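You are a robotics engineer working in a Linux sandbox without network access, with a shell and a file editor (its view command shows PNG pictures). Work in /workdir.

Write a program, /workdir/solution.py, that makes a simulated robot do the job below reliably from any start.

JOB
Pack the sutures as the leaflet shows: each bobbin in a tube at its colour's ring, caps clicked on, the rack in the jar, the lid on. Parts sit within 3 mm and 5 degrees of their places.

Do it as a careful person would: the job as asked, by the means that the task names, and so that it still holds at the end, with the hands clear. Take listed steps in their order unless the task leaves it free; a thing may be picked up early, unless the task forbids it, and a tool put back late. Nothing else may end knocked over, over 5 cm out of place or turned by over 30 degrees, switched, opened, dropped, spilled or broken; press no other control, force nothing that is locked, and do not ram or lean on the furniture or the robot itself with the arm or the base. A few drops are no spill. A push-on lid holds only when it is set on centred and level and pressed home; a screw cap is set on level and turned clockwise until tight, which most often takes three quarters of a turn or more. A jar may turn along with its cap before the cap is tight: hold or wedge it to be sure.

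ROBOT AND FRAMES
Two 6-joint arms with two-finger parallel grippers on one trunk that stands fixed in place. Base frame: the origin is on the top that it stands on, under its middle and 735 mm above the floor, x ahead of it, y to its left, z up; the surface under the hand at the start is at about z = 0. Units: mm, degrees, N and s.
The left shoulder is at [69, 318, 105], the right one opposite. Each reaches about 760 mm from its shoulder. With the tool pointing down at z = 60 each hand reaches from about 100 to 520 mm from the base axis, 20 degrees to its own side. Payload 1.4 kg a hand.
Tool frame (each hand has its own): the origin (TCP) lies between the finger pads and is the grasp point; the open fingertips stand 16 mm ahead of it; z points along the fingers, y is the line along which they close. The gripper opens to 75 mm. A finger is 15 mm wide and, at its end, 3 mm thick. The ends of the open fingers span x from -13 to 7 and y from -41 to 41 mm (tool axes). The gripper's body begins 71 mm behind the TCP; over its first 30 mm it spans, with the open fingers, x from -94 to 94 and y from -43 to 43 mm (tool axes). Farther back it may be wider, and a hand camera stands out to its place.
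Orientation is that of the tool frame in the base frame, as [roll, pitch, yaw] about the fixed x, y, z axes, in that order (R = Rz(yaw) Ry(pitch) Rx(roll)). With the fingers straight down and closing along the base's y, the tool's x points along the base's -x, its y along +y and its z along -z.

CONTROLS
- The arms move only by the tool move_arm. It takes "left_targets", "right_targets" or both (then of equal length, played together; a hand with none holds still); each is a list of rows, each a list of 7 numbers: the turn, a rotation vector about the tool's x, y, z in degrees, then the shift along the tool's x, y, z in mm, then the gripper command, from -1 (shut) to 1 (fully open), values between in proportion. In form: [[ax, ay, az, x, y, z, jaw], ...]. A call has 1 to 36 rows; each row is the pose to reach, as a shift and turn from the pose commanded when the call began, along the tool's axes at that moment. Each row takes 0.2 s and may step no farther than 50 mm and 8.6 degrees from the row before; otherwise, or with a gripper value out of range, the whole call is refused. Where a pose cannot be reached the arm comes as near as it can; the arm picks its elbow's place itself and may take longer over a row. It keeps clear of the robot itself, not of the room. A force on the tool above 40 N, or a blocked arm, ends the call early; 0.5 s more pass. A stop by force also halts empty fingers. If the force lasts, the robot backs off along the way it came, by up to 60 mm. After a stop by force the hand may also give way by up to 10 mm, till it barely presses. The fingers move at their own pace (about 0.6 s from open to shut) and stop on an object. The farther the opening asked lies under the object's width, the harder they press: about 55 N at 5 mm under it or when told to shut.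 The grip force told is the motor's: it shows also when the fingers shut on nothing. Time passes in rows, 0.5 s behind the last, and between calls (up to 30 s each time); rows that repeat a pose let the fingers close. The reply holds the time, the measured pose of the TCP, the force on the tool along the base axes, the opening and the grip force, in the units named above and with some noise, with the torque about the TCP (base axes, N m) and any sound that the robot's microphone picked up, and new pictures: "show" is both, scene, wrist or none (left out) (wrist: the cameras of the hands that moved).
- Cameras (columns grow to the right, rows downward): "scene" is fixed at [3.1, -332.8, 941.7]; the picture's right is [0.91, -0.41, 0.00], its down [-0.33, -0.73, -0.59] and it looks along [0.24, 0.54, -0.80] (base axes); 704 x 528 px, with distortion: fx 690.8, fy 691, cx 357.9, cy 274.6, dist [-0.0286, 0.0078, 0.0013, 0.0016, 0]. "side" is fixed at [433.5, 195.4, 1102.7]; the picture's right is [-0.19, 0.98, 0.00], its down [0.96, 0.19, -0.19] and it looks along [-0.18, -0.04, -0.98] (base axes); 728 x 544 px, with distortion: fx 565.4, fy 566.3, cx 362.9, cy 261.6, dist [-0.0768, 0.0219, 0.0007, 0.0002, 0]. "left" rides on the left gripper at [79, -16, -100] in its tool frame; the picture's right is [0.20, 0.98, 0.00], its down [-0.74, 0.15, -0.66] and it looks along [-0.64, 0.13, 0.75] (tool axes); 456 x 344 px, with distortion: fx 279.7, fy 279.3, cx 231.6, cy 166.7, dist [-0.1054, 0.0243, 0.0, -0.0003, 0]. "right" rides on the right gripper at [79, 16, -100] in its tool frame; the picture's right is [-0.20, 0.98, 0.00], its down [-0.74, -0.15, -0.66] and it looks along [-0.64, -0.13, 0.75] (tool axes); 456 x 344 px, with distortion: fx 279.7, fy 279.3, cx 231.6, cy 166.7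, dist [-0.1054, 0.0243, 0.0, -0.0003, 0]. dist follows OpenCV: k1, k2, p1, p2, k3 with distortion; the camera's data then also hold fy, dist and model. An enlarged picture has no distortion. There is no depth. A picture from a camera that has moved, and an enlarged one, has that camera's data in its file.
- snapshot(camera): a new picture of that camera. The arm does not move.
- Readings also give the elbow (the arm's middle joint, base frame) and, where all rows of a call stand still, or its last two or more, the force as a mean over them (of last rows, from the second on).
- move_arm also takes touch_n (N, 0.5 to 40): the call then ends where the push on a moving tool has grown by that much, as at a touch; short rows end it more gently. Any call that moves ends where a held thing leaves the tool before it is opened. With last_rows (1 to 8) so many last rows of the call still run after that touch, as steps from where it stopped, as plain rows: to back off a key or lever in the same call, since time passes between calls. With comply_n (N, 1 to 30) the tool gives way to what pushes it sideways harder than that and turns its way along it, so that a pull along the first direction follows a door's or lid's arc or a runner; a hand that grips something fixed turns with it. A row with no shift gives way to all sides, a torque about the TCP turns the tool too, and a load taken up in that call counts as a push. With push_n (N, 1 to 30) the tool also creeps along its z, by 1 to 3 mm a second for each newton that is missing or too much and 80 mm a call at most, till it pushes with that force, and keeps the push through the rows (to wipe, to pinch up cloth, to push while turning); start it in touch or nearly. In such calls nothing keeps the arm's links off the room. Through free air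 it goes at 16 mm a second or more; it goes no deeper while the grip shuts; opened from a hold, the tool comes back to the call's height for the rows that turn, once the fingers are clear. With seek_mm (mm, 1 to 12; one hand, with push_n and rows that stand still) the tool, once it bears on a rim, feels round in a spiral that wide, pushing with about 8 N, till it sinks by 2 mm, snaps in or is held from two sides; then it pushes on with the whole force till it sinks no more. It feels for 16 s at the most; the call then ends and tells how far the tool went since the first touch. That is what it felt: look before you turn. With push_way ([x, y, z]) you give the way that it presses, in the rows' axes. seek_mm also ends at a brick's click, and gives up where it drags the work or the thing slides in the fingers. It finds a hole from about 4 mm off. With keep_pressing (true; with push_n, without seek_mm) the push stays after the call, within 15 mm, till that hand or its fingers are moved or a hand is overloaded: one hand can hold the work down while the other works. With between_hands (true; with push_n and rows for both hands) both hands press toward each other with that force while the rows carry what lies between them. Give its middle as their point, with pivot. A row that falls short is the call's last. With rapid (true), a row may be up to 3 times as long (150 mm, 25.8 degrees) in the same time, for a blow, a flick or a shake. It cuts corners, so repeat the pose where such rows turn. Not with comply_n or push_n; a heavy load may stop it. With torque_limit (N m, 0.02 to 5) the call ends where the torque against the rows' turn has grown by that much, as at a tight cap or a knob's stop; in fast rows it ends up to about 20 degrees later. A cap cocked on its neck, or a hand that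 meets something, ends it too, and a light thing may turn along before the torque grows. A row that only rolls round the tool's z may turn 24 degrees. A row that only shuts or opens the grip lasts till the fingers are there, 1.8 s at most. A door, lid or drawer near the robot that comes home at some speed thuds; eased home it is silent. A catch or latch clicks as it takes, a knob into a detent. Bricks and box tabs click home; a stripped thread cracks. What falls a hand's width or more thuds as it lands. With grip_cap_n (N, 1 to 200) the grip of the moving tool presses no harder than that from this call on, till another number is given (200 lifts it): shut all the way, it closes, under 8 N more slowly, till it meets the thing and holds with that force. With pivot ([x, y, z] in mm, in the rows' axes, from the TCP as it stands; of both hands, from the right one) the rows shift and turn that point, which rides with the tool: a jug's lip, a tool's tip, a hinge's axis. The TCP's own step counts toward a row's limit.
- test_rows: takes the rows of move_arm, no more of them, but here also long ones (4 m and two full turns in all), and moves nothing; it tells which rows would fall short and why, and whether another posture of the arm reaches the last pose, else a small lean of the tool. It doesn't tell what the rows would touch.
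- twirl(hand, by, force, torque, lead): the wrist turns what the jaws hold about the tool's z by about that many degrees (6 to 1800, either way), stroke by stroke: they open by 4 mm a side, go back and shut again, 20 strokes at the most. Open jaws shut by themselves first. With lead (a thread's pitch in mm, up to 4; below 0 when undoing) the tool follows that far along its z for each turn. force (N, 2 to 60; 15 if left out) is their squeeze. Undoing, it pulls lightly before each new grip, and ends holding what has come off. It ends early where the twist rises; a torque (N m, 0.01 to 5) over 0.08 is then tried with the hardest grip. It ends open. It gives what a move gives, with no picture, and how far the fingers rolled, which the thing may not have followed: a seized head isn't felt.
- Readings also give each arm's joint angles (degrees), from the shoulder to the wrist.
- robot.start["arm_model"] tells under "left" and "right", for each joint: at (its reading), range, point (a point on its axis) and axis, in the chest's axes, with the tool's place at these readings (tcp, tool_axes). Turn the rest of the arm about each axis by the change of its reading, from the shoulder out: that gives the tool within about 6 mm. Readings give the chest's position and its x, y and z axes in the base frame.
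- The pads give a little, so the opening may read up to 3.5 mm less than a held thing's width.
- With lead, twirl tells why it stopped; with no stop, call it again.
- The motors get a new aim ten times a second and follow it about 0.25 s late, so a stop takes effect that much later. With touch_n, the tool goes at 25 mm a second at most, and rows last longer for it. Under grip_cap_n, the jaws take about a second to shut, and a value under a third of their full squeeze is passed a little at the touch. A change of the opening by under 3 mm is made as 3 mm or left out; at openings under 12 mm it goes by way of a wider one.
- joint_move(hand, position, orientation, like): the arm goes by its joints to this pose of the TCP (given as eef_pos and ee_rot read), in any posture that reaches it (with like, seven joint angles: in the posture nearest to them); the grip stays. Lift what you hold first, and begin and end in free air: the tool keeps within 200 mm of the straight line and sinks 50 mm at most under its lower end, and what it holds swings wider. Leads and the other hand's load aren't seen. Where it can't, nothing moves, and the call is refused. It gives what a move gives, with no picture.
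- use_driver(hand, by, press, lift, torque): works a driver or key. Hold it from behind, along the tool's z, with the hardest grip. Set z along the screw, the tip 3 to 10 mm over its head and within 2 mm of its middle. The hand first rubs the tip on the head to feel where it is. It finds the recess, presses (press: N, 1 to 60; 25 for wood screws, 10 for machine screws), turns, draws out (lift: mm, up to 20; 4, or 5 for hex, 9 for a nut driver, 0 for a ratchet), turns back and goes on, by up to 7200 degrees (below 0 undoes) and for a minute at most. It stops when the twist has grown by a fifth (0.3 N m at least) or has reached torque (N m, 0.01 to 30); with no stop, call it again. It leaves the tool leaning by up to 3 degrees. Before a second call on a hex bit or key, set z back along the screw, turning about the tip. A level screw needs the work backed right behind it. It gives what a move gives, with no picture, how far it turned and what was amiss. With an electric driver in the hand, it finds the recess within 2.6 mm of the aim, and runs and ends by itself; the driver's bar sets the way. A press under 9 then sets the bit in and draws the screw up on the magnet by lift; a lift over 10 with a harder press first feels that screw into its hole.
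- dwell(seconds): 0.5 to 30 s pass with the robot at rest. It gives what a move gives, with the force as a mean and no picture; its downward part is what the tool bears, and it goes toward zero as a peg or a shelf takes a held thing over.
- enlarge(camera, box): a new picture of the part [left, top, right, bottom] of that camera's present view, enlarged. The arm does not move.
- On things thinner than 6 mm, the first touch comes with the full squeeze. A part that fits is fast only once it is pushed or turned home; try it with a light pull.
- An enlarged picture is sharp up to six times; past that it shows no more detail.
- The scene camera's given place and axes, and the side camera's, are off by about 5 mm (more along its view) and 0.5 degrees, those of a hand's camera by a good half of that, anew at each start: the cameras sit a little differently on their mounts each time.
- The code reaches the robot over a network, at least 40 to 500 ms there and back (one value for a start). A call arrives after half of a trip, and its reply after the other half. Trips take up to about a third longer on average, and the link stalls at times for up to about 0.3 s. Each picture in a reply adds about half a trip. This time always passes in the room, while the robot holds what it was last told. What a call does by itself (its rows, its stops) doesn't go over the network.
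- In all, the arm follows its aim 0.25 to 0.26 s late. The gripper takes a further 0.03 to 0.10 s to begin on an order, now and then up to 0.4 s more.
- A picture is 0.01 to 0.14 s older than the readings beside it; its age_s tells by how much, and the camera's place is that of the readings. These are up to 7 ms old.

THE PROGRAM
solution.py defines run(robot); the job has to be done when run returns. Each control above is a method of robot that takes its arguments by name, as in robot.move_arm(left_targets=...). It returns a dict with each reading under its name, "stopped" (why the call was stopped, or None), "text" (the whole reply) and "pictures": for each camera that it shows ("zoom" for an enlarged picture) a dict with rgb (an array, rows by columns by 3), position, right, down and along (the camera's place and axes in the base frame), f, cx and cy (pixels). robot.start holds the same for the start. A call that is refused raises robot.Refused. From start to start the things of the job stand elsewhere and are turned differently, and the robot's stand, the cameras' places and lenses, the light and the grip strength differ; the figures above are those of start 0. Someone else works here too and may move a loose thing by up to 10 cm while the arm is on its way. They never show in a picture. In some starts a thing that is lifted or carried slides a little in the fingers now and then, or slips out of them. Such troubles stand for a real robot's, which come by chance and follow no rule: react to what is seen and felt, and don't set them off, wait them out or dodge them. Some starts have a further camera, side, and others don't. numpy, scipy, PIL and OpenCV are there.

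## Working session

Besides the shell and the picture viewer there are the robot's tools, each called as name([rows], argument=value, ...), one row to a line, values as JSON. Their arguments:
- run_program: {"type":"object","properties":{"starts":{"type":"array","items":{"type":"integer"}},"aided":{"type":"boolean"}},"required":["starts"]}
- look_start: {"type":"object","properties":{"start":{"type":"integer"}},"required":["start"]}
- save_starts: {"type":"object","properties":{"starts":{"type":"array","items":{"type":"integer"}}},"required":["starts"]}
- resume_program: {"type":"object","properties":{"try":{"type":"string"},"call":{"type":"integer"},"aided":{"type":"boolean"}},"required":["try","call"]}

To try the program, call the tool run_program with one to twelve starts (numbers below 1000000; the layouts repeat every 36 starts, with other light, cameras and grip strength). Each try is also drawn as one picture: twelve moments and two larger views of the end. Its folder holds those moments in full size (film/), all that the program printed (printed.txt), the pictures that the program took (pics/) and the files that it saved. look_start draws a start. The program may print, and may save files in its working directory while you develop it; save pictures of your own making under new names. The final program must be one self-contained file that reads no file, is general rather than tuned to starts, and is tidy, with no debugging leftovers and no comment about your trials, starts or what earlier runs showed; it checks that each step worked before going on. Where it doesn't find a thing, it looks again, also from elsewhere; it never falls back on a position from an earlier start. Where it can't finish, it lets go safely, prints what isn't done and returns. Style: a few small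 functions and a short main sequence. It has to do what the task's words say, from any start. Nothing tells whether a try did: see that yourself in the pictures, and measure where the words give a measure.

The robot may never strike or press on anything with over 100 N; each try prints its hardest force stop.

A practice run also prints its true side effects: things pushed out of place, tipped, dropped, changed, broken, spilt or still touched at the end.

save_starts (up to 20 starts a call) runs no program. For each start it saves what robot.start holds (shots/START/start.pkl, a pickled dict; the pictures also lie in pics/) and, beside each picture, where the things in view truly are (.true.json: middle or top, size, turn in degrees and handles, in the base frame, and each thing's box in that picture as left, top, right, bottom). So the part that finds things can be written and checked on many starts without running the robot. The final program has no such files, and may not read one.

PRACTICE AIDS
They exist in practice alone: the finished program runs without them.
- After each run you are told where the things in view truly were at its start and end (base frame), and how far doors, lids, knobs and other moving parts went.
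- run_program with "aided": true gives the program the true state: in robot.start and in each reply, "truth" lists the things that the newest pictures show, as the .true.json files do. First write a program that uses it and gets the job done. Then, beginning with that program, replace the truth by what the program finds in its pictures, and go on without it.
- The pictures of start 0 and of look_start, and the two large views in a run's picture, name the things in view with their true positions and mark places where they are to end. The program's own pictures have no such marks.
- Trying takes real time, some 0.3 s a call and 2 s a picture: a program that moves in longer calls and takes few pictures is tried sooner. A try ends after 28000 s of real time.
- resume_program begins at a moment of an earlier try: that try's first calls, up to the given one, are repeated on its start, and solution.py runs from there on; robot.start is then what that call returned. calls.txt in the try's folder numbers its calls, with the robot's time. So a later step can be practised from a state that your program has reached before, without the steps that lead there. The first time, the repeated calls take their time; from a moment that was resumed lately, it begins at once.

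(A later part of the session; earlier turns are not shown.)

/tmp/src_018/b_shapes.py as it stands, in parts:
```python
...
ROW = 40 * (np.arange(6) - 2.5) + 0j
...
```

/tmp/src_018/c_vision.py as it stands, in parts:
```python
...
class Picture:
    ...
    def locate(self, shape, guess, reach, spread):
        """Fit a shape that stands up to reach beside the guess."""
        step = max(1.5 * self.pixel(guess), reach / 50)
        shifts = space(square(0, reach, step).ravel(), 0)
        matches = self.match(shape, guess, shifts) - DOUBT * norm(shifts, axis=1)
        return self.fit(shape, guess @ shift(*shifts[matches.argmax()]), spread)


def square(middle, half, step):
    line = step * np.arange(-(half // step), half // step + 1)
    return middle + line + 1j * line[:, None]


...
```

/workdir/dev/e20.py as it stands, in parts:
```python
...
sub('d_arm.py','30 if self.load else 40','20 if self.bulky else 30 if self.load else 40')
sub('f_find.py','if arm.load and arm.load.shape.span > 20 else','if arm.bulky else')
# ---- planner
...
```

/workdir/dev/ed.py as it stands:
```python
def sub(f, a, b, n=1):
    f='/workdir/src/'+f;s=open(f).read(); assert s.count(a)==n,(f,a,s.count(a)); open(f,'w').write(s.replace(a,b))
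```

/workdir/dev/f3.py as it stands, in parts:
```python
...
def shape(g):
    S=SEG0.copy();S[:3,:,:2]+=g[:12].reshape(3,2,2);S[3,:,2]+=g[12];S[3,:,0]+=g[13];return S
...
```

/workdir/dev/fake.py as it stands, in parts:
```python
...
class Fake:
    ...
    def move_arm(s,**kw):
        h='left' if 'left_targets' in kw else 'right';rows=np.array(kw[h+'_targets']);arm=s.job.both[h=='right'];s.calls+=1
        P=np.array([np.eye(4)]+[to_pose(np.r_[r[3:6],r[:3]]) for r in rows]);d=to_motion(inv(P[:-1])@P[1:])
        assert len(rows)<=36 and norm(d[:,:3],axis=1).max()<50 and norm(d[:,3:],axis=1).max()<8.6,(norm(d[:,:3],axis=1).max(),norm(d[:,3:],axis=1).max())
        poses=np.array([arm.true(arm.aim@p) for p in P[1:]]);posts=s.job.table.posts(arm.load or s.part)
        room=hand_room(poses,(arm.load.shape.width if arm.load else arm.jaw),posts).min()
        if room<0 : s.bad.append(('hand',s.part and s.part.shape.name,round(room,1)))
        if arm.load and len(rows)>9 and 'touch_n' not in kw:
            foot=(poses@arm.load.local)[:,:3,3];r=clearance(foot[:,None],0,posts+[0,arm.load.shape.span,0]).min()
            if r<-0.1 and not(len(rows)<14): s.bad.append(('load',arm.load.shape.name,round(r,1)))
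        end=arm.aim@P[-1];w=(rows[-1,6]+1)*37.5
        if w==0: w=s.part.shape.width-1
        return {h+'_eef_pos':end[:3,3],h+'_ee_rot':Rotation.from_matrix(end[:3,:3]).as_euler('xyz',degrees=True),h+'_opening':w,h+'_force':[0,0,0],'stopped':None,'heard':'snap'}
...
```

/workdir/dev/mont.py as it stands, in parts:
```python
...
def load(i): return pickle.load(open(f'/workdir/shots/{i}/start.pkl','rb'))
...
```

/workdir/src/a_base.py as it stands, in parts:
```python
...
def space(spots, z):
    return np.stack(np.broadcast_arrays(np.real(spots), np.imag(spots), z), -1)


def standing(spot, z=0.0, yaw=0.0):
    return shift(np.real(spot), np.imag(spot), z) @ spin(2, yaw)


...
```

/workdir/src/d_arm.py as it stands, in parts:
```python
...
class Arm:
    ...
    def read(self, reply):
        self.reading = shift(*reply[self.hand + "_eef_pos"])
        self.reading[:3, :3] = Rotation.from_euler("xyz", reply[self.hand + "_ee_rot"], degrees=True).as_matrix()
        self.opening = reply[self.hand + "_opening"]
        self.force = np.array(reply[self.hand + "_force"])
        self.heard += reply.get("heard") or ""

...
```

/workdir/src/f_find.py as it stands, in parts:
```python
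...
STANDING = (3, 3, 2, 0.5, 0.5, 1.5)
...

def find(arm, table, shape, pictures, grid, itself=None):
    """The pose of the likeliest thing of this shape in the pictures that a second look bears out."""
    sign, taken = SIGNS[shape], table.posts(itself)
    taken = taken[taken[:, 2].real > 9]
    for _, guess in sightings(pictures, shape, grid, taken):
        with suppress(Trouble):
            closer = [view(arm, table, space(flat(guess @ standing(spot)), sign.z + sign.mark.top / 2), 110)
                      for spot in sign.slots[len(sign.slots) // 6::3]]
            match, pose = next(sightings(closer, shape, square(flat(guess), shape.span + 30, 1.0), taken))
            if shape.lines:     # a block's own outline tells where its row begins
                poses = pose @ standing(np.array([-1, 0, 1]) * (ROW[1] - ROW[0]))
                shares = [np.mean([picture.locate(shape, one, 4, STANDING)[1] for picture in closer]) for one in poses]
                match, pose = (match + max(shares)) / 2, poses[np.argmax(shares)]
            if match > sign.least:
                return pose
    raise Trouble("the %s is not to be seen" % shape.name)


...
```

```bash
cd /workdir/dev; cat > e21.py <<'E'
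from ed import sub
sub('f_find.py','''            if shape.lines:     # a block's own outline tells where its row begins
                poses = pose @ standing(np.array([-1, 0, 1]) * (ROW[1] - ROW[0]))
                shares = [np.mean([picture.locate(shape, one, 4, STANDING)[1] for picture in closer]) for one in poses]
                match, pose = (match + max(shares)) / 2, poses[np.argmax(shares)]
''','''            if shape.lines:
                pose = align_block(shape, pose, closer)
                match = (match + max(picture.locate(shape, pose, 4, STANDING)[1] for picture in closer)) / 2
''')
sub('f_find.py','''def find(arm,''','''def align_block(shape, pose, pictures):
    """A row of marks also matches one slot further on; the block's own outline tells where it begins."""
    near = space(square(0, 5, 0.7).ravel(), 0)
    poses = pose @ standing(np.array([-1, 0, 1]) * (ROW[1] - ROW[0]))
    return max(poses, key=lambda one: sum(picture.match(shape, one, near).max() for picture in pictures))


def find(arm,''')
E
python e21.py; cd ..; ./build.sh dev/debug.py; cd dev; 
python - <<'E'
s=open('fake.py').read()
s=s.replace("if r<-0.1 and not(len(rows)<14): s.bad.append(('load',arm.load.shape.name,round(r,1)))","if r<3 and foot[:,2].max()>140: s.bad.append(('load',arm.load.shape.name,round(r,1)))")
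open('fake.py','w').write(s)
E
(python fake.py $(seq 0 17) > /tmp/f1.txt 2>&1 &  python fake.py $(seq 18 35) > /tmp/f2.txt 2>&1; wait); cat /tmp/f1.txt /tmp/f2.txt | cut -c1-330
```

```text
1515 solution.py
0  274 19 s ['right full rack to jar cost 0.38 tilt 35', 'the full rack does not sit right', 'right full rack to jar cost 1.72 tilt 5', 'right lid to jar cost 0.03 tilt 25'] [('load', 'full rack', np.float64(3.0)), ('load', 'lid', np.float64(-5.0))]
1  273 17 s ['right full rack to jar cost 1.91 tilt 45', 'the full rack does not sit right', 'right full rack to jar cost 3.39 tilt 20', 'right lid to jar cost 0.04 tilt 25'] [('load', 'full rack', np.float64(3.0)), ('load', 'lid', np.float64(-5.0))]
2  276 20 s ['right full rack to jar cost 0.4 tilt 35', 'the full rack does not sit right', 'right full rack to jar cost 2.6 tilt 15', 'right lid to jar cost 0.03 tilt 25'] [('load', 'full rack', np.float64(3.0)), ('load', 'lid', np.float64(-5.0))]
3  270 18 s ['right full rack to jar cost 0.39 tilt 35', 'the full rack does not sit right', 'right full rack to jar cost 3.15 tilt 20', 'right lid to jar cost 0.04 tilt 25'] [('load', 'full rack', np.float64(3.0)), ('load', 'lid', np.float64(-5.0))]
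4  273 17 s ['right full rack to jar cost 2.23 tilt 45', 'the full rack does not sit right', 'right full rack to jar cost 1.66 tilt 5', 'right lid to jar cost 0.03 tilt 25'] [('load', 'full rack', np.float64(3.0)), ('load', 'lid', np.float64(-5.0))]
5  275 20 s ['right full rack to jar cost 0.3 tilt 30', 'the full rack does not sit right', 'right full rack to jar cost 1.63 tilt 5', 'right lid to jar cost 0.03 tilt 25'] [('load', 'full rack', np.float64(3.0)), ('load', 'lid', np.float64(-5.0))]
6  273 18 s ['right full rack to jar cost 0.76 tilt 40', 'the full rack does not sit right', 'right full rack to jar cost 3.8 tilt 25', 'right lid to jar cost 0.08 tilt 25'] [('load', 'full rack', np.float64(3.0)), ('load', 'lid', np.float64(-5.0))]
7  273 18 s ['right full rack to jar cost 0.4 tilt 35', 'the full rack does not sit right', 'right full rack to jar cost 1.88 tilt 5', 'right lid to jar cost 0.03 tilt 25'] [('load', 'full rack', np.float64(3.0)), ('load', 'lid', np.float64(-5.0))]
8  276 16 s ['right full rack to jar cost 0.36 tilt 35', 'the full rack does not sit right', 'right full rack to jar cost 1.74 tilt 5', 'right lid to jar cost 0.09 tilt 30'] [('load', 'full rack', np.float64(3.0)), ('load', 'lid', np.float64(-5.0))]
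9  275 16 s ['right full rack to jar cost 0.38 tilt 35', 'the full rack does not sit right', 'right full rack to jar cost 2.77 tilt 15', 'right lid to jar cost 0.03 tilt 25'] [('load', 'full rack', np.float64(3.0)), ('load', 'lid', np.float64(-5.0))]
10  274 16 s ['right full rack to jar cost 0.45 tilt 35', 'the full rack does not sit right', 'right full rack to jar cost 2.59 tilt 15', 'right lid to jar cost 0.03 tilt 25'] [('load', 'full rack', np.float64(3.0)), ('load', 'lid', np.float64(-5.0))]
11  275 13 s ['right full rack to jar cost 0.41 tilt 35', 'the full rack does not sit right', 'right full rack to jar cost 2.85 tilt 10', 'right lid to jar cost 0.03 tilt 25'] [('load', 'full rack', np.float64(3.0)), ('load', 'lid', np.float64(-5.0))]
12  275 15 s ['right full rack to jar cost 0.81 tilt 35', 'the full rack does not sit right', 'right full rack to jar cost 3.79 tilt 25', 'right lid to jar cost 0.07 tilt 25'] [('load', 'full rack', np.float64(3.0)), ('load', 'lid', np.float64(-5.0))]
13  274 15 s ['right full rack to jar cost 0.37 tilt 35', 'the full rack does not sit right', 'right full rack to jar cost 1.82 tilt 5', 'right lid to jar cost 0.03 tilt 25'] [('load', 'full rack', np.float64(3.0)), ('load', 'lid', np.float64(-5.0))]
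14  298 16 s ['right rack to spot cost 1.6 tilt 25', 'right jar to spot cost 2.29 tilt 60', 'right full rack to jar cost 0.24 tilt 30', 'the full rack does not sit right', 'right full rack to jar cost 1.37 tilt 5', 'right lid to jar cost 0.02 tilt 20'] [('load', 'full rack', np.float64(3.0)), ('load', 'lid', np.float64(-5.0))]
15  277 17 s ['right full rack to jar cost 0.39 tilt 35', 'the full rack does not sit right', 'right full rack to jar cost 1.32 tilt 5', 'right lid to jar cost 0.33 tilt 40'] [('load', 'full rack', np.float64(3.0)), ('load', 'lid', np.float64(-5.0))]
16  276 18 s ['right full rack to jar cost 0.37 tilt 35', 'the full rack does not sit right', 'right full rack to jar cost 1.94 tilt 5', 'right lid to jar cost 0.06 tilt 25'] [('load', 'full rack', np.float64(3.0)), ('load', 'lid', np.float64(-5.0))]
17  273 20 s ['right full rack to jar cost 0.37 tilt 35', 'the full rack does not sit right', 'right full rack to jar cost 2.6 tilt 15', 'right lid to jar cost 0.09 tilt 30'] [('load', 'full rack', np.float64(3.0)), ('load', 'lid', np.float64(-5.0))]
18  271 15 s ['right full rack to jar cost 1.86 tilt 45', 'the full rack does not sit right', 'right full rack to jar cost 4.55 tilt 30', 'right lid to jar cost 0.11 tilt 30'] [('load', 'full rack', np.float64(3.0)), ('load', 'lid', np.float64(-5.0))]
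19  273 18 s ['right full rack to jar cost 0.76 tilt 40', 'the full rack does not sit right', 'right full rack to jar cost 3.78 tilt 25', 'right lid to jar cost 0.05 tilt 25'] [('load', 'full rack', np.float64(3.0)), ('load', 'lid', np.float64(-5.0))]
20  270 20 s ['right full rack to jar cost 0.24 tilt 30', 'the full rack does not sit right', 'right full rack to jar cost 1.27 tilt 5', 'right lid to jar cost 0.02 tilt 20'] [('load', 'full rack', np.float64(3.0)), ('load', 'lid', np.float64(-5.0))]
21  280 19 s ['right full rack to jar cost 0.23 tilt 30', 'the full rack does not sit right', 'right full rack to jar cost 1.25 tilt 5', 'right lid to jar cost 0.02 tilt 20'] [('load', 'full rack', np.float64(3.0)), ('load', 'lid', np.float64(-5.0))]
22  274 20 s ['right full rack to jar cost 0.48 tilt 35', 'the full rack does not sit right', 'right full rack to jar cost 3.78 tilt 25', 'right lid to jar cost 0.05 tilt 25'] [('load', 'full rack', np.float64(3.0)), ('load', 'lid', np.float64(-5.0))]
23  271 19 s ['right full rack to jar cost 0.47 tilt 35', 'the full rack does not sit right', 'right full rack to jar cost 3.78 tilt 25', 'right lid to jar cost 0.05 tilt 25'] [('load', 'full rack', np.float64(3.0)), ('load', 'lid', np.float64(-5.0))]
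24  275 14 s ['right full rack to jar cost 1.8 tilt 45', 'the full rack does not sit right', 'right full rack to jar cost 5.18 tilt 35', 'right lid to jar cost 0.19 tilt 35'] [('load', 'full rack', np.float64(3.0)), ('load', 'lid', np.float64(-5.0))]
25  273 17 s ['right full rack to jar cost 0.49 tilt 35', 'the full rack does not sit right', 'right full rack to jar cost 3.78 tilt 25', 'right lid to jar cost 0.05 tilt 25'] [('load', 'full rack', np.float64(3.0)), ('load', 'lid', np.float64(-5.0))]
26  286 14 s ['right jar to spot cost 2.66 tilt 60', 'right full rack to jar cost 0.34 tilt 30', 'the full rack does not sit right', 'right full rack to jar cost 1.82 tilt 5', 'right lid to jar cost 0.04 tilt 25'] [('load', 'full rack', np.float64(3.0)), ('load', 'lid', np.float64(-5.0))]
27  288 13 s ['right tube to ring cost 5.2 tilt 15', 'right jar to spot cost 2.0 tilt 40', 'right full rack to jar cost 1.27 tilt 35', 'the full rack does not sit right', 'right full rack to jar cost 1.55 tilt 0', 'right lid to jar cost 0.11 tilt 25'] [('load', 'full rack', np.float64(3.0)), ('load', 'lid', np.float64(-5.0))]
28  272 16 s ['right full rack to jar cost 1.84 tilt 45', 'the full rack does not sit right', 'right full rack to jar cost 1.98 tilt 5', 'right lid to jar cost 0.09 tilt 30'] [('load', 'full rack', np.float64(3.0)), ('load', 'lid', np.float64(-5.0))]
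29  270 13 s ['right full rack to jar cost 1.89 tilt 45', 'the full rack does not sit right', 'right full rack to jar cost 4.68 tilt 30', 'right lid to jar cost 0.12 tilt 30'] [('load', 'full rack', np.float64(3.0)), ('load', 'lid', np.float64(-5.0))]
30  282 11 s ['right jar to spot cost 1.4 tilt 40', 'right full rack to jar cost 0.99 tilt 40', 'the full rack does not sit right', 'right full rack to jar cost 4.47 tilt 30', 'right lid to jar cost 0.1 tilt 30'] [('load', 'full rack', np.float64(3.0)), ('load', 'lid', np.float64(-5.0))]
31  273 17 s ['right full rack to jar cost 0.36 tilt 35', 'the full rack does not sit right', 'right full rack to jar cost 3.09 tilt 10', 'right lid to jar cost 0.04 tilt 25'] [('load', 'full rack', np.float64(3.0)), ('load', 'lid', np.float64(-5.0))]
32  270 15 s ['right full rack to jar cost 1.38 tilt 40', 'the full rack does not sit right', 'right full rack to jar cost 4.48 tilt 30', 'right lid to jar cost 0.1 tilt 30'] [('load', 'full rack', np.float64(3.0)), ('load', 'lid', np.float64(-5.0))]
33  269 18 s ['right full rack to jar cost 0.51 tilt 35', 'the full rack does not sit right', 'right full rack to jar cost 3.78 tilt 25', 'right lid to jar cost 0.06 tilt 25'] [('load', 'full rack', np.float64(3.0)), ('load', 'lid', np.float64(-5.0))]
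34  272 20 s ['right full rack to jar cost 0.83 tilt 40', 'the full rack does not sit right', 'right full rack to jar cost 3.78 tilt 25', 'right lid to jar cost 0.07 tilt 25'] [('load', 'full rack', np.float64(3.0)), ('load', 'lid', np.float64(-5.0))]
35  271 19 s ['right full rack to jar cost 0.83 tilt 40', 'the full rack does not sit right', 'right full rack to jar cost 1.44 tilt 5', 'right lid to jar cost 0.03 tilt 25'] [('load', 'full rack', np.float64(3.0)), ('load', 'lid', np.float64(-5.0))]
```

run_program(starts=[21,28,32,34,35,50,60,98,63,66,48,54], aided=true)

```text
start 21: the program ran to its end; ended at 1266 s after 742 calls; force stops 0; side effects: none; picture: runs/019_start21/film.png
truly, at the start (base frame, mm): tube rack middle [371.0, 82.0, 59.0], turned 172.0 degrees; suture tube middle [443.0, 396.0, 41.0], turned 5.0 degrees; suture bobbin middle [268.0, 293.0, 35.0], turned -23.0 degrees; suture tube middle [446.0, 356.0, 41.0], turned 5.0 degrees; suture bobbin middle [315.0, 404.0, 35.0], turned -23.0 degrees; suture tube middle [450.0, 316.0, 41.0], turned 5.0 degrees; suture bobbin middle [237.0, 220.0, 35.0], turned -23.0 degrees; suture tube middle [453.0, 277.0, 41.0], turned 5.0 degrees; suture bobbin middle [299.0, 367.0, 35.0], turned -23.0 degrees; suture tube middle [456.0, 237.0, 41.0], turned 5.0 degrees; suture bobbin middle [253.0, 257.0, 35.0], turned -23.0 degrees; suture tube middle [460.0, 197.0, 41.0], turned 5.0 degrees; suture bobbin middle [284.0, 330.0, 35.0], turned -23.0 degrees; soaking jar middle [399.0, -308.0, 67.0], turned 29.0 degrees; steel lid middle [371.0, -111.0, 19.0], turned -32.0 degrees; tube cap middle [132.0, 39.0, 12.0], turned 13.0 degrees
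truly, at the end (base frame, mm): tube rack middle [399.0, -308.0, 64.0], turned 121.0 degrees; suture tube middle [400.0, -339.0, 45.0], turned -56.0 degrees; suture bobbin middle [426.0, -291.0, 43.0], turned 160.0 degrees; suture tube middle [427.0, -324.0, 45.0], turned -6.0 degrees; suture bobbin middle [399.0, -277.0, 43.0], turned -129.0 degrees; suture tube middle [372.0, -293.0, 45.0], turned -49.0 degrees; suture bobbin middle [372.0, -293.0, 43.0], turned -65.0 degrees; suture tube middle [373.0, -324.0, 45.0], turned -104.0 degrees; suture bobbin middle [373.0, -324.0, 43.0], turned -118.0 degrees; suture tube middle [426.0, -291.0, 45.0], turned -125.0 degrees; suture bobbin middle [400.0, -340.0, 43.0], turned -79.0 degrees; suture tube middle [399.0, -277.0, 45.0], turned -90.0 degrees; suture bobbin middle [427.0, -324.0, 43.0], turned -171.0 degrees; soaking jar middle [399.0, -308.0, 67.0], turned 29.0 degrees; steel lid middle [399.0, -309.0, 145.0], turned -58.0 degrees; tube cap middle [400.0, -339.0, 78.0], turned -47.0 degrees

start 28: the program ran to its end; ended at 1291 s after 719 calls; force stops 0; side effects: none; picture: runs/019_start28/film.png
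truly, at the start (base frame, mm): tube rack middle [325.0, 240.0, 59.0], turned -92.0 degrees; suture tube middle [461.0, 543.0, 41.0], turned -24.0 degrees; suture bobbin middle [201.0, 348.0, 35.0], turned -8.0 degrees; suture tube middle [445.0, 506.0, 41.0], turned -24.0 degrees; suture bobbin middle [217.0, 467.0, 35.0], turned -8.0 degrees; suture tube middle [429.0, 470.0, 41.0], turned -24.0 degrees; suture bobbin middle [190.0, 269.0, 35.0], turned -8.0 degrees; suture tube middle [413.0, 433.0, 41.0], turned -24.0 degrees; suture bobbin middle [212.0, 427.0, 35.0], turned -8.0 degrees; suture tube middle [397.0, 396.0, 41.0], turned -24.0 degrees; suture bobbin middle [195.0, 308.0, 35.0], turned -8.0 degrees; suture tube middle [381.0, 360.0, 41.0], turned -24.0 degrees; suture bobbin middle [206.0, 387.0, 35.0], turned -8.0 degrees; soaking jar middle [446.0, -149.0, 67.0], turned 149.0 degrees; steel lid middle [444.0, 110.0, 19.0], turned 8.0 degrees; tube cap middle [252.0, 90.0, 12.0], turned 4.0 degrees
truly, at the end (base frame, mm): tube rack middle [448.0, -149.0, 64.0], turned -121.0 degrees; suture tube middle [420.0, -164.0, 45.0], turned -54.0 degrees; suture bobbin middle [421.0, -132.0, 43.0], turned -67.0 degrees; suture tube middle [449.0, -118.0, 45.0], turned -141.0 degrees; suture bobbin middle [420.0, -163.0, 43.0], turned -129.0 degrees; suture tube middle [475.0, -166.0, 45.0], turned -75.0 degrees; suture bobbin middle [447.0, -180.0, 43.0], turned -68.0 degrees; suture tube middle [447.0, -180.0, 45.0], turned -115.0 degrees; suture bobbin middle [474.0, -165.0, 43.0], turned -59.0 degrees; suture tube middle [421.0, -132.0, 45.0], turned -64.0 degrees; suture bobbin middle [475.0, -134.0, 43.0], turned -111.0 degrees; suture tube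 middle [475.0, -134.0, 45.0], turned 56.0 degrees; suture bobbin middle [449.0, -118.0, 43.0], turned -156.0 degrees; soaking jar middle [449.0, -148.0, 67.0], turned 149.0 degrees; steel lid middle [450.0, -150.0, 145.0], turned -22.0 degrees; tube cap middle [475.0, -134.0, 78.0], turned 35.0 degrees

start 32: the program ran to its end; ended at 1403 s after 734 calls; force stops 0; side effects: none; picture: runs/019_start32/film.png
truly, at the start (base frame, mm): tube rack middle [264.0, 125.0, 59.0], turned -48.0 degrees; suture tube middle [404.0, 342.0, 41.0], turned 2.0 degrees; suture bobbin middle [298.0, 351.0, 35.0], turned 14.0 degrees; suture tube middle [406.0, 302.0, 41.0], turned 2.0 degrees; suture bobbin middle [269.0, 467.0, 35.0], turned 14.0 degrees; suture tube middle [408.0, 262.0, 41.0], turned 2.0 degrees; suture bobbin middle [317.0, 273.0, 35.0], turned 14.0 degrees; suture tube middle [409.0, 222.0, 41.0], turned 2.0 degrees; suture bobbin middle [278.0, 428.0, 35.0], turned 14.0 degrees; suture tube middle [411.0, 182.0, 41.0], turned 2.0 degrees; suture bobbin middle [307.0, 312.0, 35.0], turned 14.0 degrees; suture tube middle [413.0, 142.0, 41.0], turned 2.0 degrees; suture bobbin middle [288.0, 389.0, 35.0], turned 14.0 degrees; soaking jar middle [542.0, -157.0, 67.0], turned 89.0 degrees; steel lid middle [445.0, -2.0, 19.0], turned 15.0 degrees; tube cap middle [211.0, -70.0, 12.0], turned 16.0 degrees
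truly, at the end (base frame, mm): tube rack middle [403.0, -191.0, 64.0], turned -88.0 degrees; suture tube middle [434.0, -191.0, 45.0], turned -149.0 degrees; suture bobbin middle [372.0, -191.0, 43.0], turned -83.0 degrees; suture tube middle [420.0, -219.0, 45.0], turned -29.0 degrees; suture bobbin middle [388.0, -219.0, 43.0], turned -46.0 degrees; suture tube middle [388.0, -219.0, 45.0], turned -91.0 degrees; suture bobbin middle [420.0, -219.0, 43.0], turned -15.0 degrees; suture tube middle [372.0, -192.0, 45.0], turned -8.0 degrees; suture bobbin middle [434.0, -190.0, 43.0], turned -94.0 degrees; suture tube middle [387.0, -164.0, 45.0], turned -47.0 degrees; suture bobbin middle [418.0, -163.0, 43.0], turned -129.0 degrees; suture tube middle [418.0, -163.0, 45.0], turned -125.0 degrees; suture bobbin middle [386.0, -165.0, 43.0], turned -64.0 degrees; soaking jar middle [404.0, -192.0, 67.0], turned 98.0 degrees; steel lid middle [405.0, -193.0, 145.0], turned -5.0 degrees; tube cap middle [434.0, -191.0, 78.0], turned 47.0 degrees

start 34: the program ran to its end; ended at 1504 s after 777 calls; force stops 0; side effects: none; picture: runs/019_start34/film.png
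truly, at the start (base frame, mm): tube rack middle [308.0, 208.0, 59.0], turned -82.0 degrees; suture tube middle [443.0, 461.0, 41.0], turned -9.0 degrees; suture bobbin middle [248.0, 449.0, 35.0], turned 22.0 degrees; suture tube middle [437.0, 421.0, 41.0], turned -9.0 degrees; suture bobbin middle [203.0, 560.0, 35.0], turned 22.0 degrees; suture tube middle [431.0, 382.0, 41.0], turned -9.0 degrees; suture bobbin middle [278.0, 375.0, 35.0], turned 22.0 degrees; suture tube middle [425.0, 342.0, 41.0], turned -9.0 degrees; suture bobbin middle [218.0, 523.0, 35.0], turned 22.0 degrees; suture tube middle [418.0, 303.0, 41.0], turned -9.0 degrees; suture bobbin middle [263.0, 412.0, 35.0], turned 22.0 degrees; suture tube middle [412.0, 263.0, 41.0], turned -9.0 degrees; suture bobbin middle [233.0, 486.0, 35.0], turned 22.0 degrees; soaking jar middle [482.0, -94.0, 67.0], turned 165.0 degrees; steel lid middle [405.0, 58.0, 19.0], turned -91.0 degrees; tube cap middle [200.0, 67.0, 12.0], turned -11.0 degrees
truly, at the end (base frame, mm): tube rack middle [482.0, -95.0, 64.0], turned -112.0 degrees; suture tube middle [452.0, -83.0, 45.0], turned -37.0 degrees; suture bobbin middle [453.0, -83.0, 43.0], turned -52.0 degrees; suture tube middle [477.0, -64.0, 45.0], turned -72.0 degrees; suture bobbin middle [458.0, -115.0, 43.0], turned -83.0 degrees; suture tube middle [457.0, -115.0, 45.0], turned -127.0 degrees; suture bobbin middle [488.0, -126.0, 43.0], turned -43.0 degrees; suture tube middle [507.0, -76.0, 45.0], turned -120.0 degrees; suture bobbin middle [512.0, -106.0, 43.0], turned -126.0 degrees; suture tube middle [487.0, -126.0, 45.0], turned -58.0 degrees; suture bobbin middle [507.0, -76.0, 43.0], turned -69.0 degrees; suture tube middle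 [512.0, -106.0, 45.0], turned 10.0 degrees; suture bobbin middle [478.0, -64.0, 43.0], turned -87.0 degrees; soaking jar middle [482.0, -94.0, 67.0], turned 165.0 degrees; steel lid middle [482.0, -95.0, 145.0], turned -111.0 degrees; tube cap middle [507.0, -76.0, 78.0], turned 49.0 degrees

start 35: the program ran to its end; ended at 1317 s after 746 calls; force stops 0; side effects: none; picture: runs/019_start35/film.png
truly, at the start (base frame, mm): tube rack middle [295.0, 226.0, 59.0], turned -92.0 degrees; suture tube middle [385.0, 512.0, 41.0], turned 7.0 degrees; suture bobbin middle [241.0, 402.0, 35.0], turned 23.0 degrees; suture tube middle [390.0, 473.0, 41.0], turned 7.0 degrees; suture bobbin middle [194.0, 513.0, 35.0], turned 23.0 degrees; suture tube middle [396.0, 433.0, 41.0], turned 7.0 degrees; suture bobbin middle [273.0, 329.0, 35.0], turned 23.0 degrees; suture tube middle [401.0, 393.0, 41.0], turned 7.0 degrees; suture bobbin middle [210.0, 476.0, 35.0], turned 23.0 degrees; suture tube middle [406.0, 354.0, 41.0], turned 7.0 degrees; suture bobbin middle [257.0, 366.0, 35.0], turned 23.0 degrees; suture tube middle [411.0, 314.0, 41.0], turned 7.0 degrees; suture bobbin middle [226.0, 439.0, 35.0], turned 23.0 degrees; soaking jar middle [417.0, -172.0, 67.0], turned -8.0 degrees; steel lid middle [423.0, 85.0, 19.0], turned -3.0 degrees; tube cap middle [249.0, 88.0, 12.0], turned -17.0 degrees
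truly, at the end (base frame, mm): tube rack middle [417.0, -171.0, 64.0], turned -142.0 degrees; suture tube middle [398.0, -145.0, 45.0], turned -43.0 degrees; suture bobbin middle [398.0, -145.0, 43.0], turned -88.0 degrees; suture tube middle [429.0, -141.0, 45.0], turned -122.0 degrees; suture bobbin middle [386.0, -174.0, 43.0], turned -107.0 degrees; suture tube middle [386.0, -175.0, 45.0], turned -32.0 degrees; suture bobbin middle [405.0, -200.0, 43.0], turned -72.0 degrees; suture tube middle [405.0, -200.0, 45.0], turned -84.0 degrees; suture bobbin middle [437.0, -196.0, 43.0], turned -37.0 degrees; suture tube middle [437.0, -196.0, 45.0], turned -22.0 degrees; suture bobbin middle [448.0, -166.0, 43.0], turned -96.0 degrees; suture tube middle [449.0, -167.0, 45.0], turned -143.0 degrees; suture bobbin middle [429.0, -141.0, 43.0], turned -83.0 degrees; soaking jar middle [418.0, -172.0, 67.0], turned -8.0 degrees; steel lid middle [418.0, -173.0, 145.0], turned -33.0 degrees; tube cap middle [449.0, -167.0, 78.0], turned -7.0 degrees

start 50: the program ran to its end; ended at 1033 s after 583 calls; force stops 0; side effects: none; picture: runs/019_start50/film.png
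truly, at the start (base frame, mm): tube rack middle [375.0, -89.0, 59.0], turned -1.0 degrees; suture tube middle [295.0, 150.0, 41.0], turned 49.0 degrees; suture bobbin middle [176.0, -133.0, 35.0], turned 16.0 degrees; suture tube middle [325.0, 124.0, 41.0], turned 49.0 degrees; suture bobbin middle [142.0, -18.0, 35.0], turned 16.0 degrees; suture tube middle [355.0, 97.0, 41.0], turned 49.0 degrees; suture bobbin middle [198.0, -210.0, 35.0], turned 16.0 degrees; suture tube middle [386.0, 71.0, 41.0], turned 49.0 degrees; suture bobbin middle [153.0, -57.0, 35.0], turned 16.0 degrees; suture tube middle [416.0, 45.0, 41.0], turned 49.0 degrees; suture bobbin middle [187.0, -172.0, 35.0], turned 16.0 degrees; suture tube middle [446.0, 18.0, 41.0], turned 49.0 degrees; suture bobbin middle [165.0, -95.0, 35.0], turned 16.0 degrees; soaking jar middle [718.0, -307.0, 67.0], turned -98.0 degrees; steel lid middle [552.0, -169.0, 19.0], turned 46.0 degrees; tube cap middle [441.0, -299.0, 12.0], turned 48.0 degrees
truly, at the end (base frame, mm): tube rack middle [373.0, -121.0, 59.0], turned -121.0 degrees; suture tube middle [372.0, -152.0, 40.0], turned 68.0 degrees; suture bobbin middle [346.0, -105.0, 38.0], turned -40.0 degrees; suture tube middle [374.0, -90.0, 40.0], turned -93.0 degrees; suture bobbin middle [346.0, -136.0, 38.0], turned -17.0 degrees; suture tube middle [346.0, -105.0, 40.0], turned -52.0 degrees; suture tube middle [400.0, -137.0, 40.0], turned -163.0 degrees; suture bobbin middle [400.0, -138.0, 38.0], turned 4.0 degrees; suture tube middle [345.0, -136.0, 40.0], turned -2.0 degrees; suture bobbin middle [402.0, -106.0, 38.0], turned -7.0 degrees; suture tube middle [401.0, -106.0, 40.0], turned -112.0 degrees; suture bobbin middle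 [374.0, -90.0, 38.0], turned -77.0 degrees; soaking jar middle [718.0, -307.0, 67.0], turned -98.0 degrees; steel lid middle [552.0, -169.0, 19.0], turned 46.0 degrees; tube cap middle [400.0, -137.0, 73.0], turned 58.0 degrees; tube cap middle [346.0, -105.0, 73.0], turned 49.0 degrees
Stopped: the jar is out of reach. Not done: the rack in the jar, the lid on the jar.

start 60: the program ran to its end; ended at 1204 s after 636 calls; force stops 0; side effects: none; picture: runs/019_start60/film.png
truly, at the start (base frame, mm): tube rack middle [356.0, -237.0, 59.0], turned -45.0 degrees; suture tube middle [229.0, 90.0, 41.0], turned 27.0 degrees; suture bobbin middle [161.0, -194.0, 35.0], turned 29.0 degrees; suture tube middle [247.0, 55.0, 41.0], turned 27.0 degrees; suture bobbin middle [103.0, -89.0, 35.0], turned 29.0 degrees; suture tube middle [265.0, 19.0, 41.0], turned 27.0 degrees; suture bobbin middle [200.0, -264.0, 35.0], turned 29.0 degrees; suture tube middle [283.0, -17.0, 41.0], turned 27.0 degrees; suture bobbin middle [122.0, -124.0, 35.0], turned 29.0 degrees; suture tube middle [301.0, -53.0, 41.0], turned 27.0 degrees; suture bobbin middle [180.0, -229.0, 35.0], turned 29.0 degrees; suture tube middle [319.0, -88.0, 41.0], turned 27.0 degrees; suture bobbin middle [141.0, -159.0, 35.0], turned 29.0 degrees; soaking jar middle [583.0, -330.0, 67.0], turned 28.0 degrees; steel lid middle [466.0, -120.0, 19.0], turned 137.0 degrees; tube cap middle [362.0, -422.0, 12.0], turned 65.0 degrees
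truly, at the end (base frame, mm): tube rack middle [582.0, -330.0, 64.0], turned -54.0 degrees; suture tube middle [554.0, -317.0, 45.0], turned -7.0 degrees; suture bobbin middle [557.0, -348.0, 43.0], turned 51.0 degrees; suture tube middle [556.0, -348.0, 45.0], turned -24.0 degrees; suture bobbin middle [586.0, -361.0, 43.0], turned -26.0 degrees; suture tube middle [579.0, -299.0, 45.0], turned -104.0 degrees; suture tube middle [585.0, -361.0, 45.0], turned 27.0 degrees; suture bobbin middle [609.0, -312.0, 43.0], turned -47.0 degrees; suture tube middle [608.0, -312.0, 45.0], turned -4.0 degrees; suture bobbin middle [580.0, -299.0, 43.0], turned 31.0 degrees; suture tube middle [611.0, -343.0, 45.0], turned -65.0 degrees; suture bobbin middle [554.0, -317.0, 43.0], turned -22.0 degrees; soaking jar middle [583.0, -330.0, 67.0], turned 28.0 degrees; steel lid middle [584.0, -329.0, 145.0], turned 118.0 degrees; tube cap middle [585.0, -361.0, 78.0], turned 44.0 degrees; tube cap middle [554.0, -317.0, 78.0], turned 34.0 degrees

start 98: the simulator could not run this start; take another

start 63: the program ran to its end; ended at 1471 s after 843 calls; force stops 0; side effects: none; picture: runs/019_start63/film.png
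truly, at the start (base frame, mm): tube rack middle [360.0, -103.0, 59.0], turned -63.0 degrees; suture tube middle [280.0, 119.0, 41.0], turned 53.0 degrees; suture bobbin middle [221.0, -105.0, 35.0], turned 45.0 degrees; suture tube middle [312.0, 95.0, 41.0], turned 53.0 degrees; suture bobbin middle [136.0, -20.0, 35.0], turned 45.0 degrees; suture tube middle [344.0, 71.0, 41.0], turned 53.0 degrees; suture bobbin middle [277.0, -161.0, 35.0], turned 45.0 degrees; suture tube middle [377.0, 47.0, 41.0], turned 53.0 degrees; suture bobbin middle [164.0, -48.0, 35.0], turned 45.0 degrees; suture tube middle [409.0, 23.0, 41.0], turned 53.0 degrees; suture bobbin middle [249.0, -133.0, 35.0], turned 45.0 degrees; suture tube middle [441.0, 0.0, 41.0], turned 53.0 degrees; suture bobbin middle [193.0, -76.0, 35.0], turned 45.0 degrees; soaking jar middle [637.0, -258.0, 67.0], turned 163.0 degrees; steel lid middle [535.0, -143.0, 19.0], turned 53.0 degrees; tube cap middle [360.0, -325.0, 12.0], turned 33.0 degrees
truly, at the end (base frame, mm): tube rack middle [218.0, -255.0, 64.0], turned -83.0 degrees; suture tube middle [238.0, -280.0, 45.0], turned 83.0 degrees; suture bobbin middle [186.0, -259.0, 43.0], turned 16.0 degrees; suture tube middle [231.0, -226.0, 45.0], turned -68.0 degrees; suture bobbin middle [206.0, -284.0, 43.0], turned 27.0 degrees; suture tube middle [250.0, -251.0, 45.0], turned -26.0 degrees; suture bobbin middle [238.0, -280.0, 43.0], turned 59.0 degrees; suture tube middle [200.0, -230.0, 45.0], turned -21.0 degrees; suture bobbin middle [251.0, -251.0, 43.0], turned -41.0 degrees; suture tube middle [186.0, -259.0, 45.0], turned 33.0 degrees; suture bobbin middle [232.0, -226.0, 43.0], turned -24.0 degrees; suture tube middle [206.0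, -284.0, 45.0], turned 13.0 degrees; suture bobbin middle [200.0, -229.0, 43.0], turned -36.0 degrees; soaking jar middle [219.0, -256.0, 67.0], turned 160.0 degrees; steel lid middle [218.0, -256.0, 145.0], turned 43.0 degrees; tube cap middle [238.0, -280.0, 78.0], turned 23.0 degrees

start 66: the program ran to its end; ended at 1229 s after 706 calls; force stops 0; side effects: none; picture: runs/019_start66/film.png
truly, at the start (base frame, mm): tube rack middle [303.0, -112.0, 59.0], turned 130.0 degrees; suture tube middle [276.0, 103.0, 41.0], turned 47.0 degrees; suture bobbin middle [202.0, -185.0, 35.0], turned 32.0 degrees; suture tube middle [305.0, 76.0, 41.0], turned 47.0 degrees; suture bobbin middle [138.0, -84.0, 35.0], turned 32.0 degrees; suture tube middle [335.0, 48.0, 41.0], turned 47.0 degrees; suture bobbin middle [245.0, -253.0, 35.0], turned 32.0 degrees; suture tube middle [364.0, 21.0, 41.0], turned 47.0 degrees; suture bobbin middle [159.0, -118.0, 35.0], turned 32.0 degrees; suture tube middle [393.0, -6.0, 41.0], turned 47.0 degrees; suture bobbin middle [224.0, -219.0, 35.0], turned 32.0 degrees; suture tube middle [422.0, -34.0, 41.0], turned 47.0 degrees; suture bobbin middle [181.0, -151.0, 35.0], turned 32.0 degrees; soaking jar middle [628.0, -289.0, 67.0], turned -75.0 degrees; steel lid middle [504.0, -162.0, 19.0], turned -165.0 degrees; tube cap middle [342.0, -320.0, 12.0], turned 56.0 degrees
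truly, at the end (base frame, mm): tube rack middle [594.0, -293.0, 64.0], turned 98.0 degrees; suture tube middle [583.0, -322.0, 45.0], turned 34.0 degrees; suture tube middle [606.0, -263.0, 45.0], turned -87.0 degrees; suture bobbin middle [606.0, -263.0, 43.0], turned -43.0 degrees; suture tube middle [626.0, -288.0, 45.0], turned -26.0 degrees; suture bobbin middle [575.0, -268.0, 43.0], turned 12.0 degrees; suture tube middle [614.0, -317.0, 45.0], turned -77.0 degrees; suture bobbin middle [562.0, -297.0, 43.0], turned 3.0 degrees; suture tube middle [575.0, -268.0, 45.0], turned -28.0 degrees; suture bobbin middle [583.0, -322.0, 43.0], turned 32.0 degrees; suture tube middle [563.0, -297.0, 45.0], turned 18.0 degrees; suture bobbin middle [614.0, -317.0, 43.0], turned 57.0 degrees; soaking jar middle [594.0, -292.0, 67.0], turned -65.0 degrees; steel lid middle [594.0, -293.0, 145.0], turned 175.0 degrees; tube cap middle [614.0, -317.0, 78.0], turned 46.0 degrees; tube cap middle [583.0, -322.0, 78.0], turned 135.0 degrees

start 48: the program ran to its end; ended at 1340 s after 755 calls; force stops 0; side effects: none; picture: runs/019_start48/film.png
truly, at the start (base frame, mm): tube rack middle [228.0, 213.0, 59.0], turned 35.0 degrees; suture tube middle [386.0, 548.0, 41.0], turned 22.0 degrees; suture bobbin middle [282.0, 440.0, 35.0], turned 2.0 degrees; suture tube middle [401.0, 511.0, 41.0], turned 22.0 degrees; suture bobbin middle [278.0, 560.0, 35.0], turned 2.0 degrees; suture tube middle [416.0, 474.0, 41.0], turned 22.0 degrees; suture bobbin middle [284.0, 360.0, 35.0], turned 2.0 degrees; suture tube middle [431.0, 437.0, 41.0], turned 22.0 degrees; suture bobbin middle [280.0, 520.0, 35.0], turned 2.0 degrees; suture tube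 middle [446.0, 400.0, 41.0], turned 22.0 degrees; suture bobbin middle [283.0, 400.0, 35.0], turned 2.0 degrees; suture tube middle [461.0, 362.0, 41.0], turned 22.0 degrees; suture bobbin middle [281.0, 480.0, 35.0], turned 2.0 degrees; soaking jar middle [497.0, -124.0, 67.0], turned -160.0 degrees; steel lid middle [417.0, 77.0, 19.0], turned 6.0 degrees; tube cap middle [234.0, 72.0, 12.0], turned -33.0 degrees
truly, at the end (base frame, mm): tube rack middle [496.0, -125.0, 64.0], turned -14.0 degrees; suture tube middle [503.0, -95.0, 45.0], turned -135.0 degrees; suture bobbin middle [488.0, -155.0, 43.0], turned -94.0 degrees; suture tube middle [526.0, -116.0, 45.0], turned -127.0 degrees; suture bobbin middle [518.0, -147.0, 43.0], turned 161.0 degrees; suture tube middle [488.0, -155.0, 45.0], turned -78.0 degrees; suture bobbin middle [526.0, -116.0, 43.0], turned -101.0 degrees; suture tube middle [518.0, -147.0, 45.0], turned -6.0 degrees; suture bobbin middle [503.0, -95.0, 43.0], turned -171.0 degrees; suture tube middle [465.0, -133.0, 45.0], turned -5.0 degrees; suture bobbin middle [474.0, -102.0, 43.0], turned -93.0 degrees; suture tube middle [473.0, -103.0, 45.0], turned -47.0 degrees; suture bobbin middle [466.0, -133.0, 43.0], turned -113.0 degrees; soaking jar middle [496.0, -124.0, 67.0], turned -160.0 degrees; steel lid middle [495.0, -123.0, 145.0], turned -23.0 degrees; tube cap middle [526.0, -116.0, 78.0], turned -12.0 degrees

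start 54: the program ran to its end; ended at 1066 s after 594 calls; force stops 0; side effects: none; picture: runs/019_start54/film.png
truly, at the start (base frame, mm): tube rack middle [291.0, 237.0, 59.0], turned -90.0 degrees; suture tube middle [406.0, 562.0, 41.0], turned 11.0 degrees; suture bobbin middle [245.0, 409.0, 35.0], turned 18.0 degrees; suture tube middle [413.0, 523.0, 41.0], turned 11.0 degrees; suture bobbin middle [209.0, 524.0, 35.0], turned 18.0 degrees; suture tube middle [421.0, 484.0, 41.0], turned 11.0 degrees; suture bobbin middle [270.0, 333.0, 35.0], turned 18.0 degrees; suture tube middle [428.0, 444.0, 41.0], turned 11.0 degrees; suture bobbin middle [221.0, 485.0, 35.0], turned 18.0 degrees; suture tube middle [436.0, 405.0, 41.0], turned 11.0 degrees; suture bobbin middle [258.0, 371.0, 35.0], turned 18.0 degrees; suture tube middle [444.0, 366.0, 41.0], turned 11.0 degrees; suture bobbin middle [233.0, 447.0, 35.0], turned 18.0 degrees; soaking jar middle [530.0, -114.0, 67.0], turned 12.0 degrees; steel lid middle [365.0, 70.0, 19.0], turned -12.0 degrees; tube cap middle [177.0, 86.0, 12.0], turned -6.0 degrees
truly, at the end (base frame, mm): tube rack middle [291.0, 237.0, 59.0], turned -89.0 degrees; suture tube middle [260.0, 237.0, 40.0], turned 1.0 degrees; suture bobbin middle [260.0, 236.0, 38.0], turned -40.0 degrees; suture tube middle [274.0, 264.0, 40.0], turned -57.0 degrees; suture bobbin middle [275.0, 211.0, 38.0], turned -51.0 degrees; suture tube middle [275.0, 210.0, 40.0], turned 23.0 degrees; suture bobbin middle [306.0, 210.0, 38.0], turned 56.0 degrees; suture tube middle [307.0, 264.0, 40.0], turned -92.0 degrees; suture bobbin middle [323.0, 238.0, 38.0], turned 23.0 degrees; suture tube middle [307.0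, 210.0, 40.0], turned -39.0 degrees; suture bobbin middle [307.0, 264.0, 38.0], turned -69.0 degrees; suture tube middle [323.0, 238.0, 40.0], turned 32.0 degrees; suture bobbin middle [275.0, 264.0, 38.0], turned -44.0 degrees; soaking jar middle [530.0, -114.0, 67.0], turned 12.0 degrees; steel lid middle [365.0, 70.0, 19.0], turned -12.0 degrees; tube cap middle [260.0, 237.0, 73.0], turned 22.0 degrees
Stopped: the full rack is out of reach. Not done: the rack in the jar, the lid on the jar.
```

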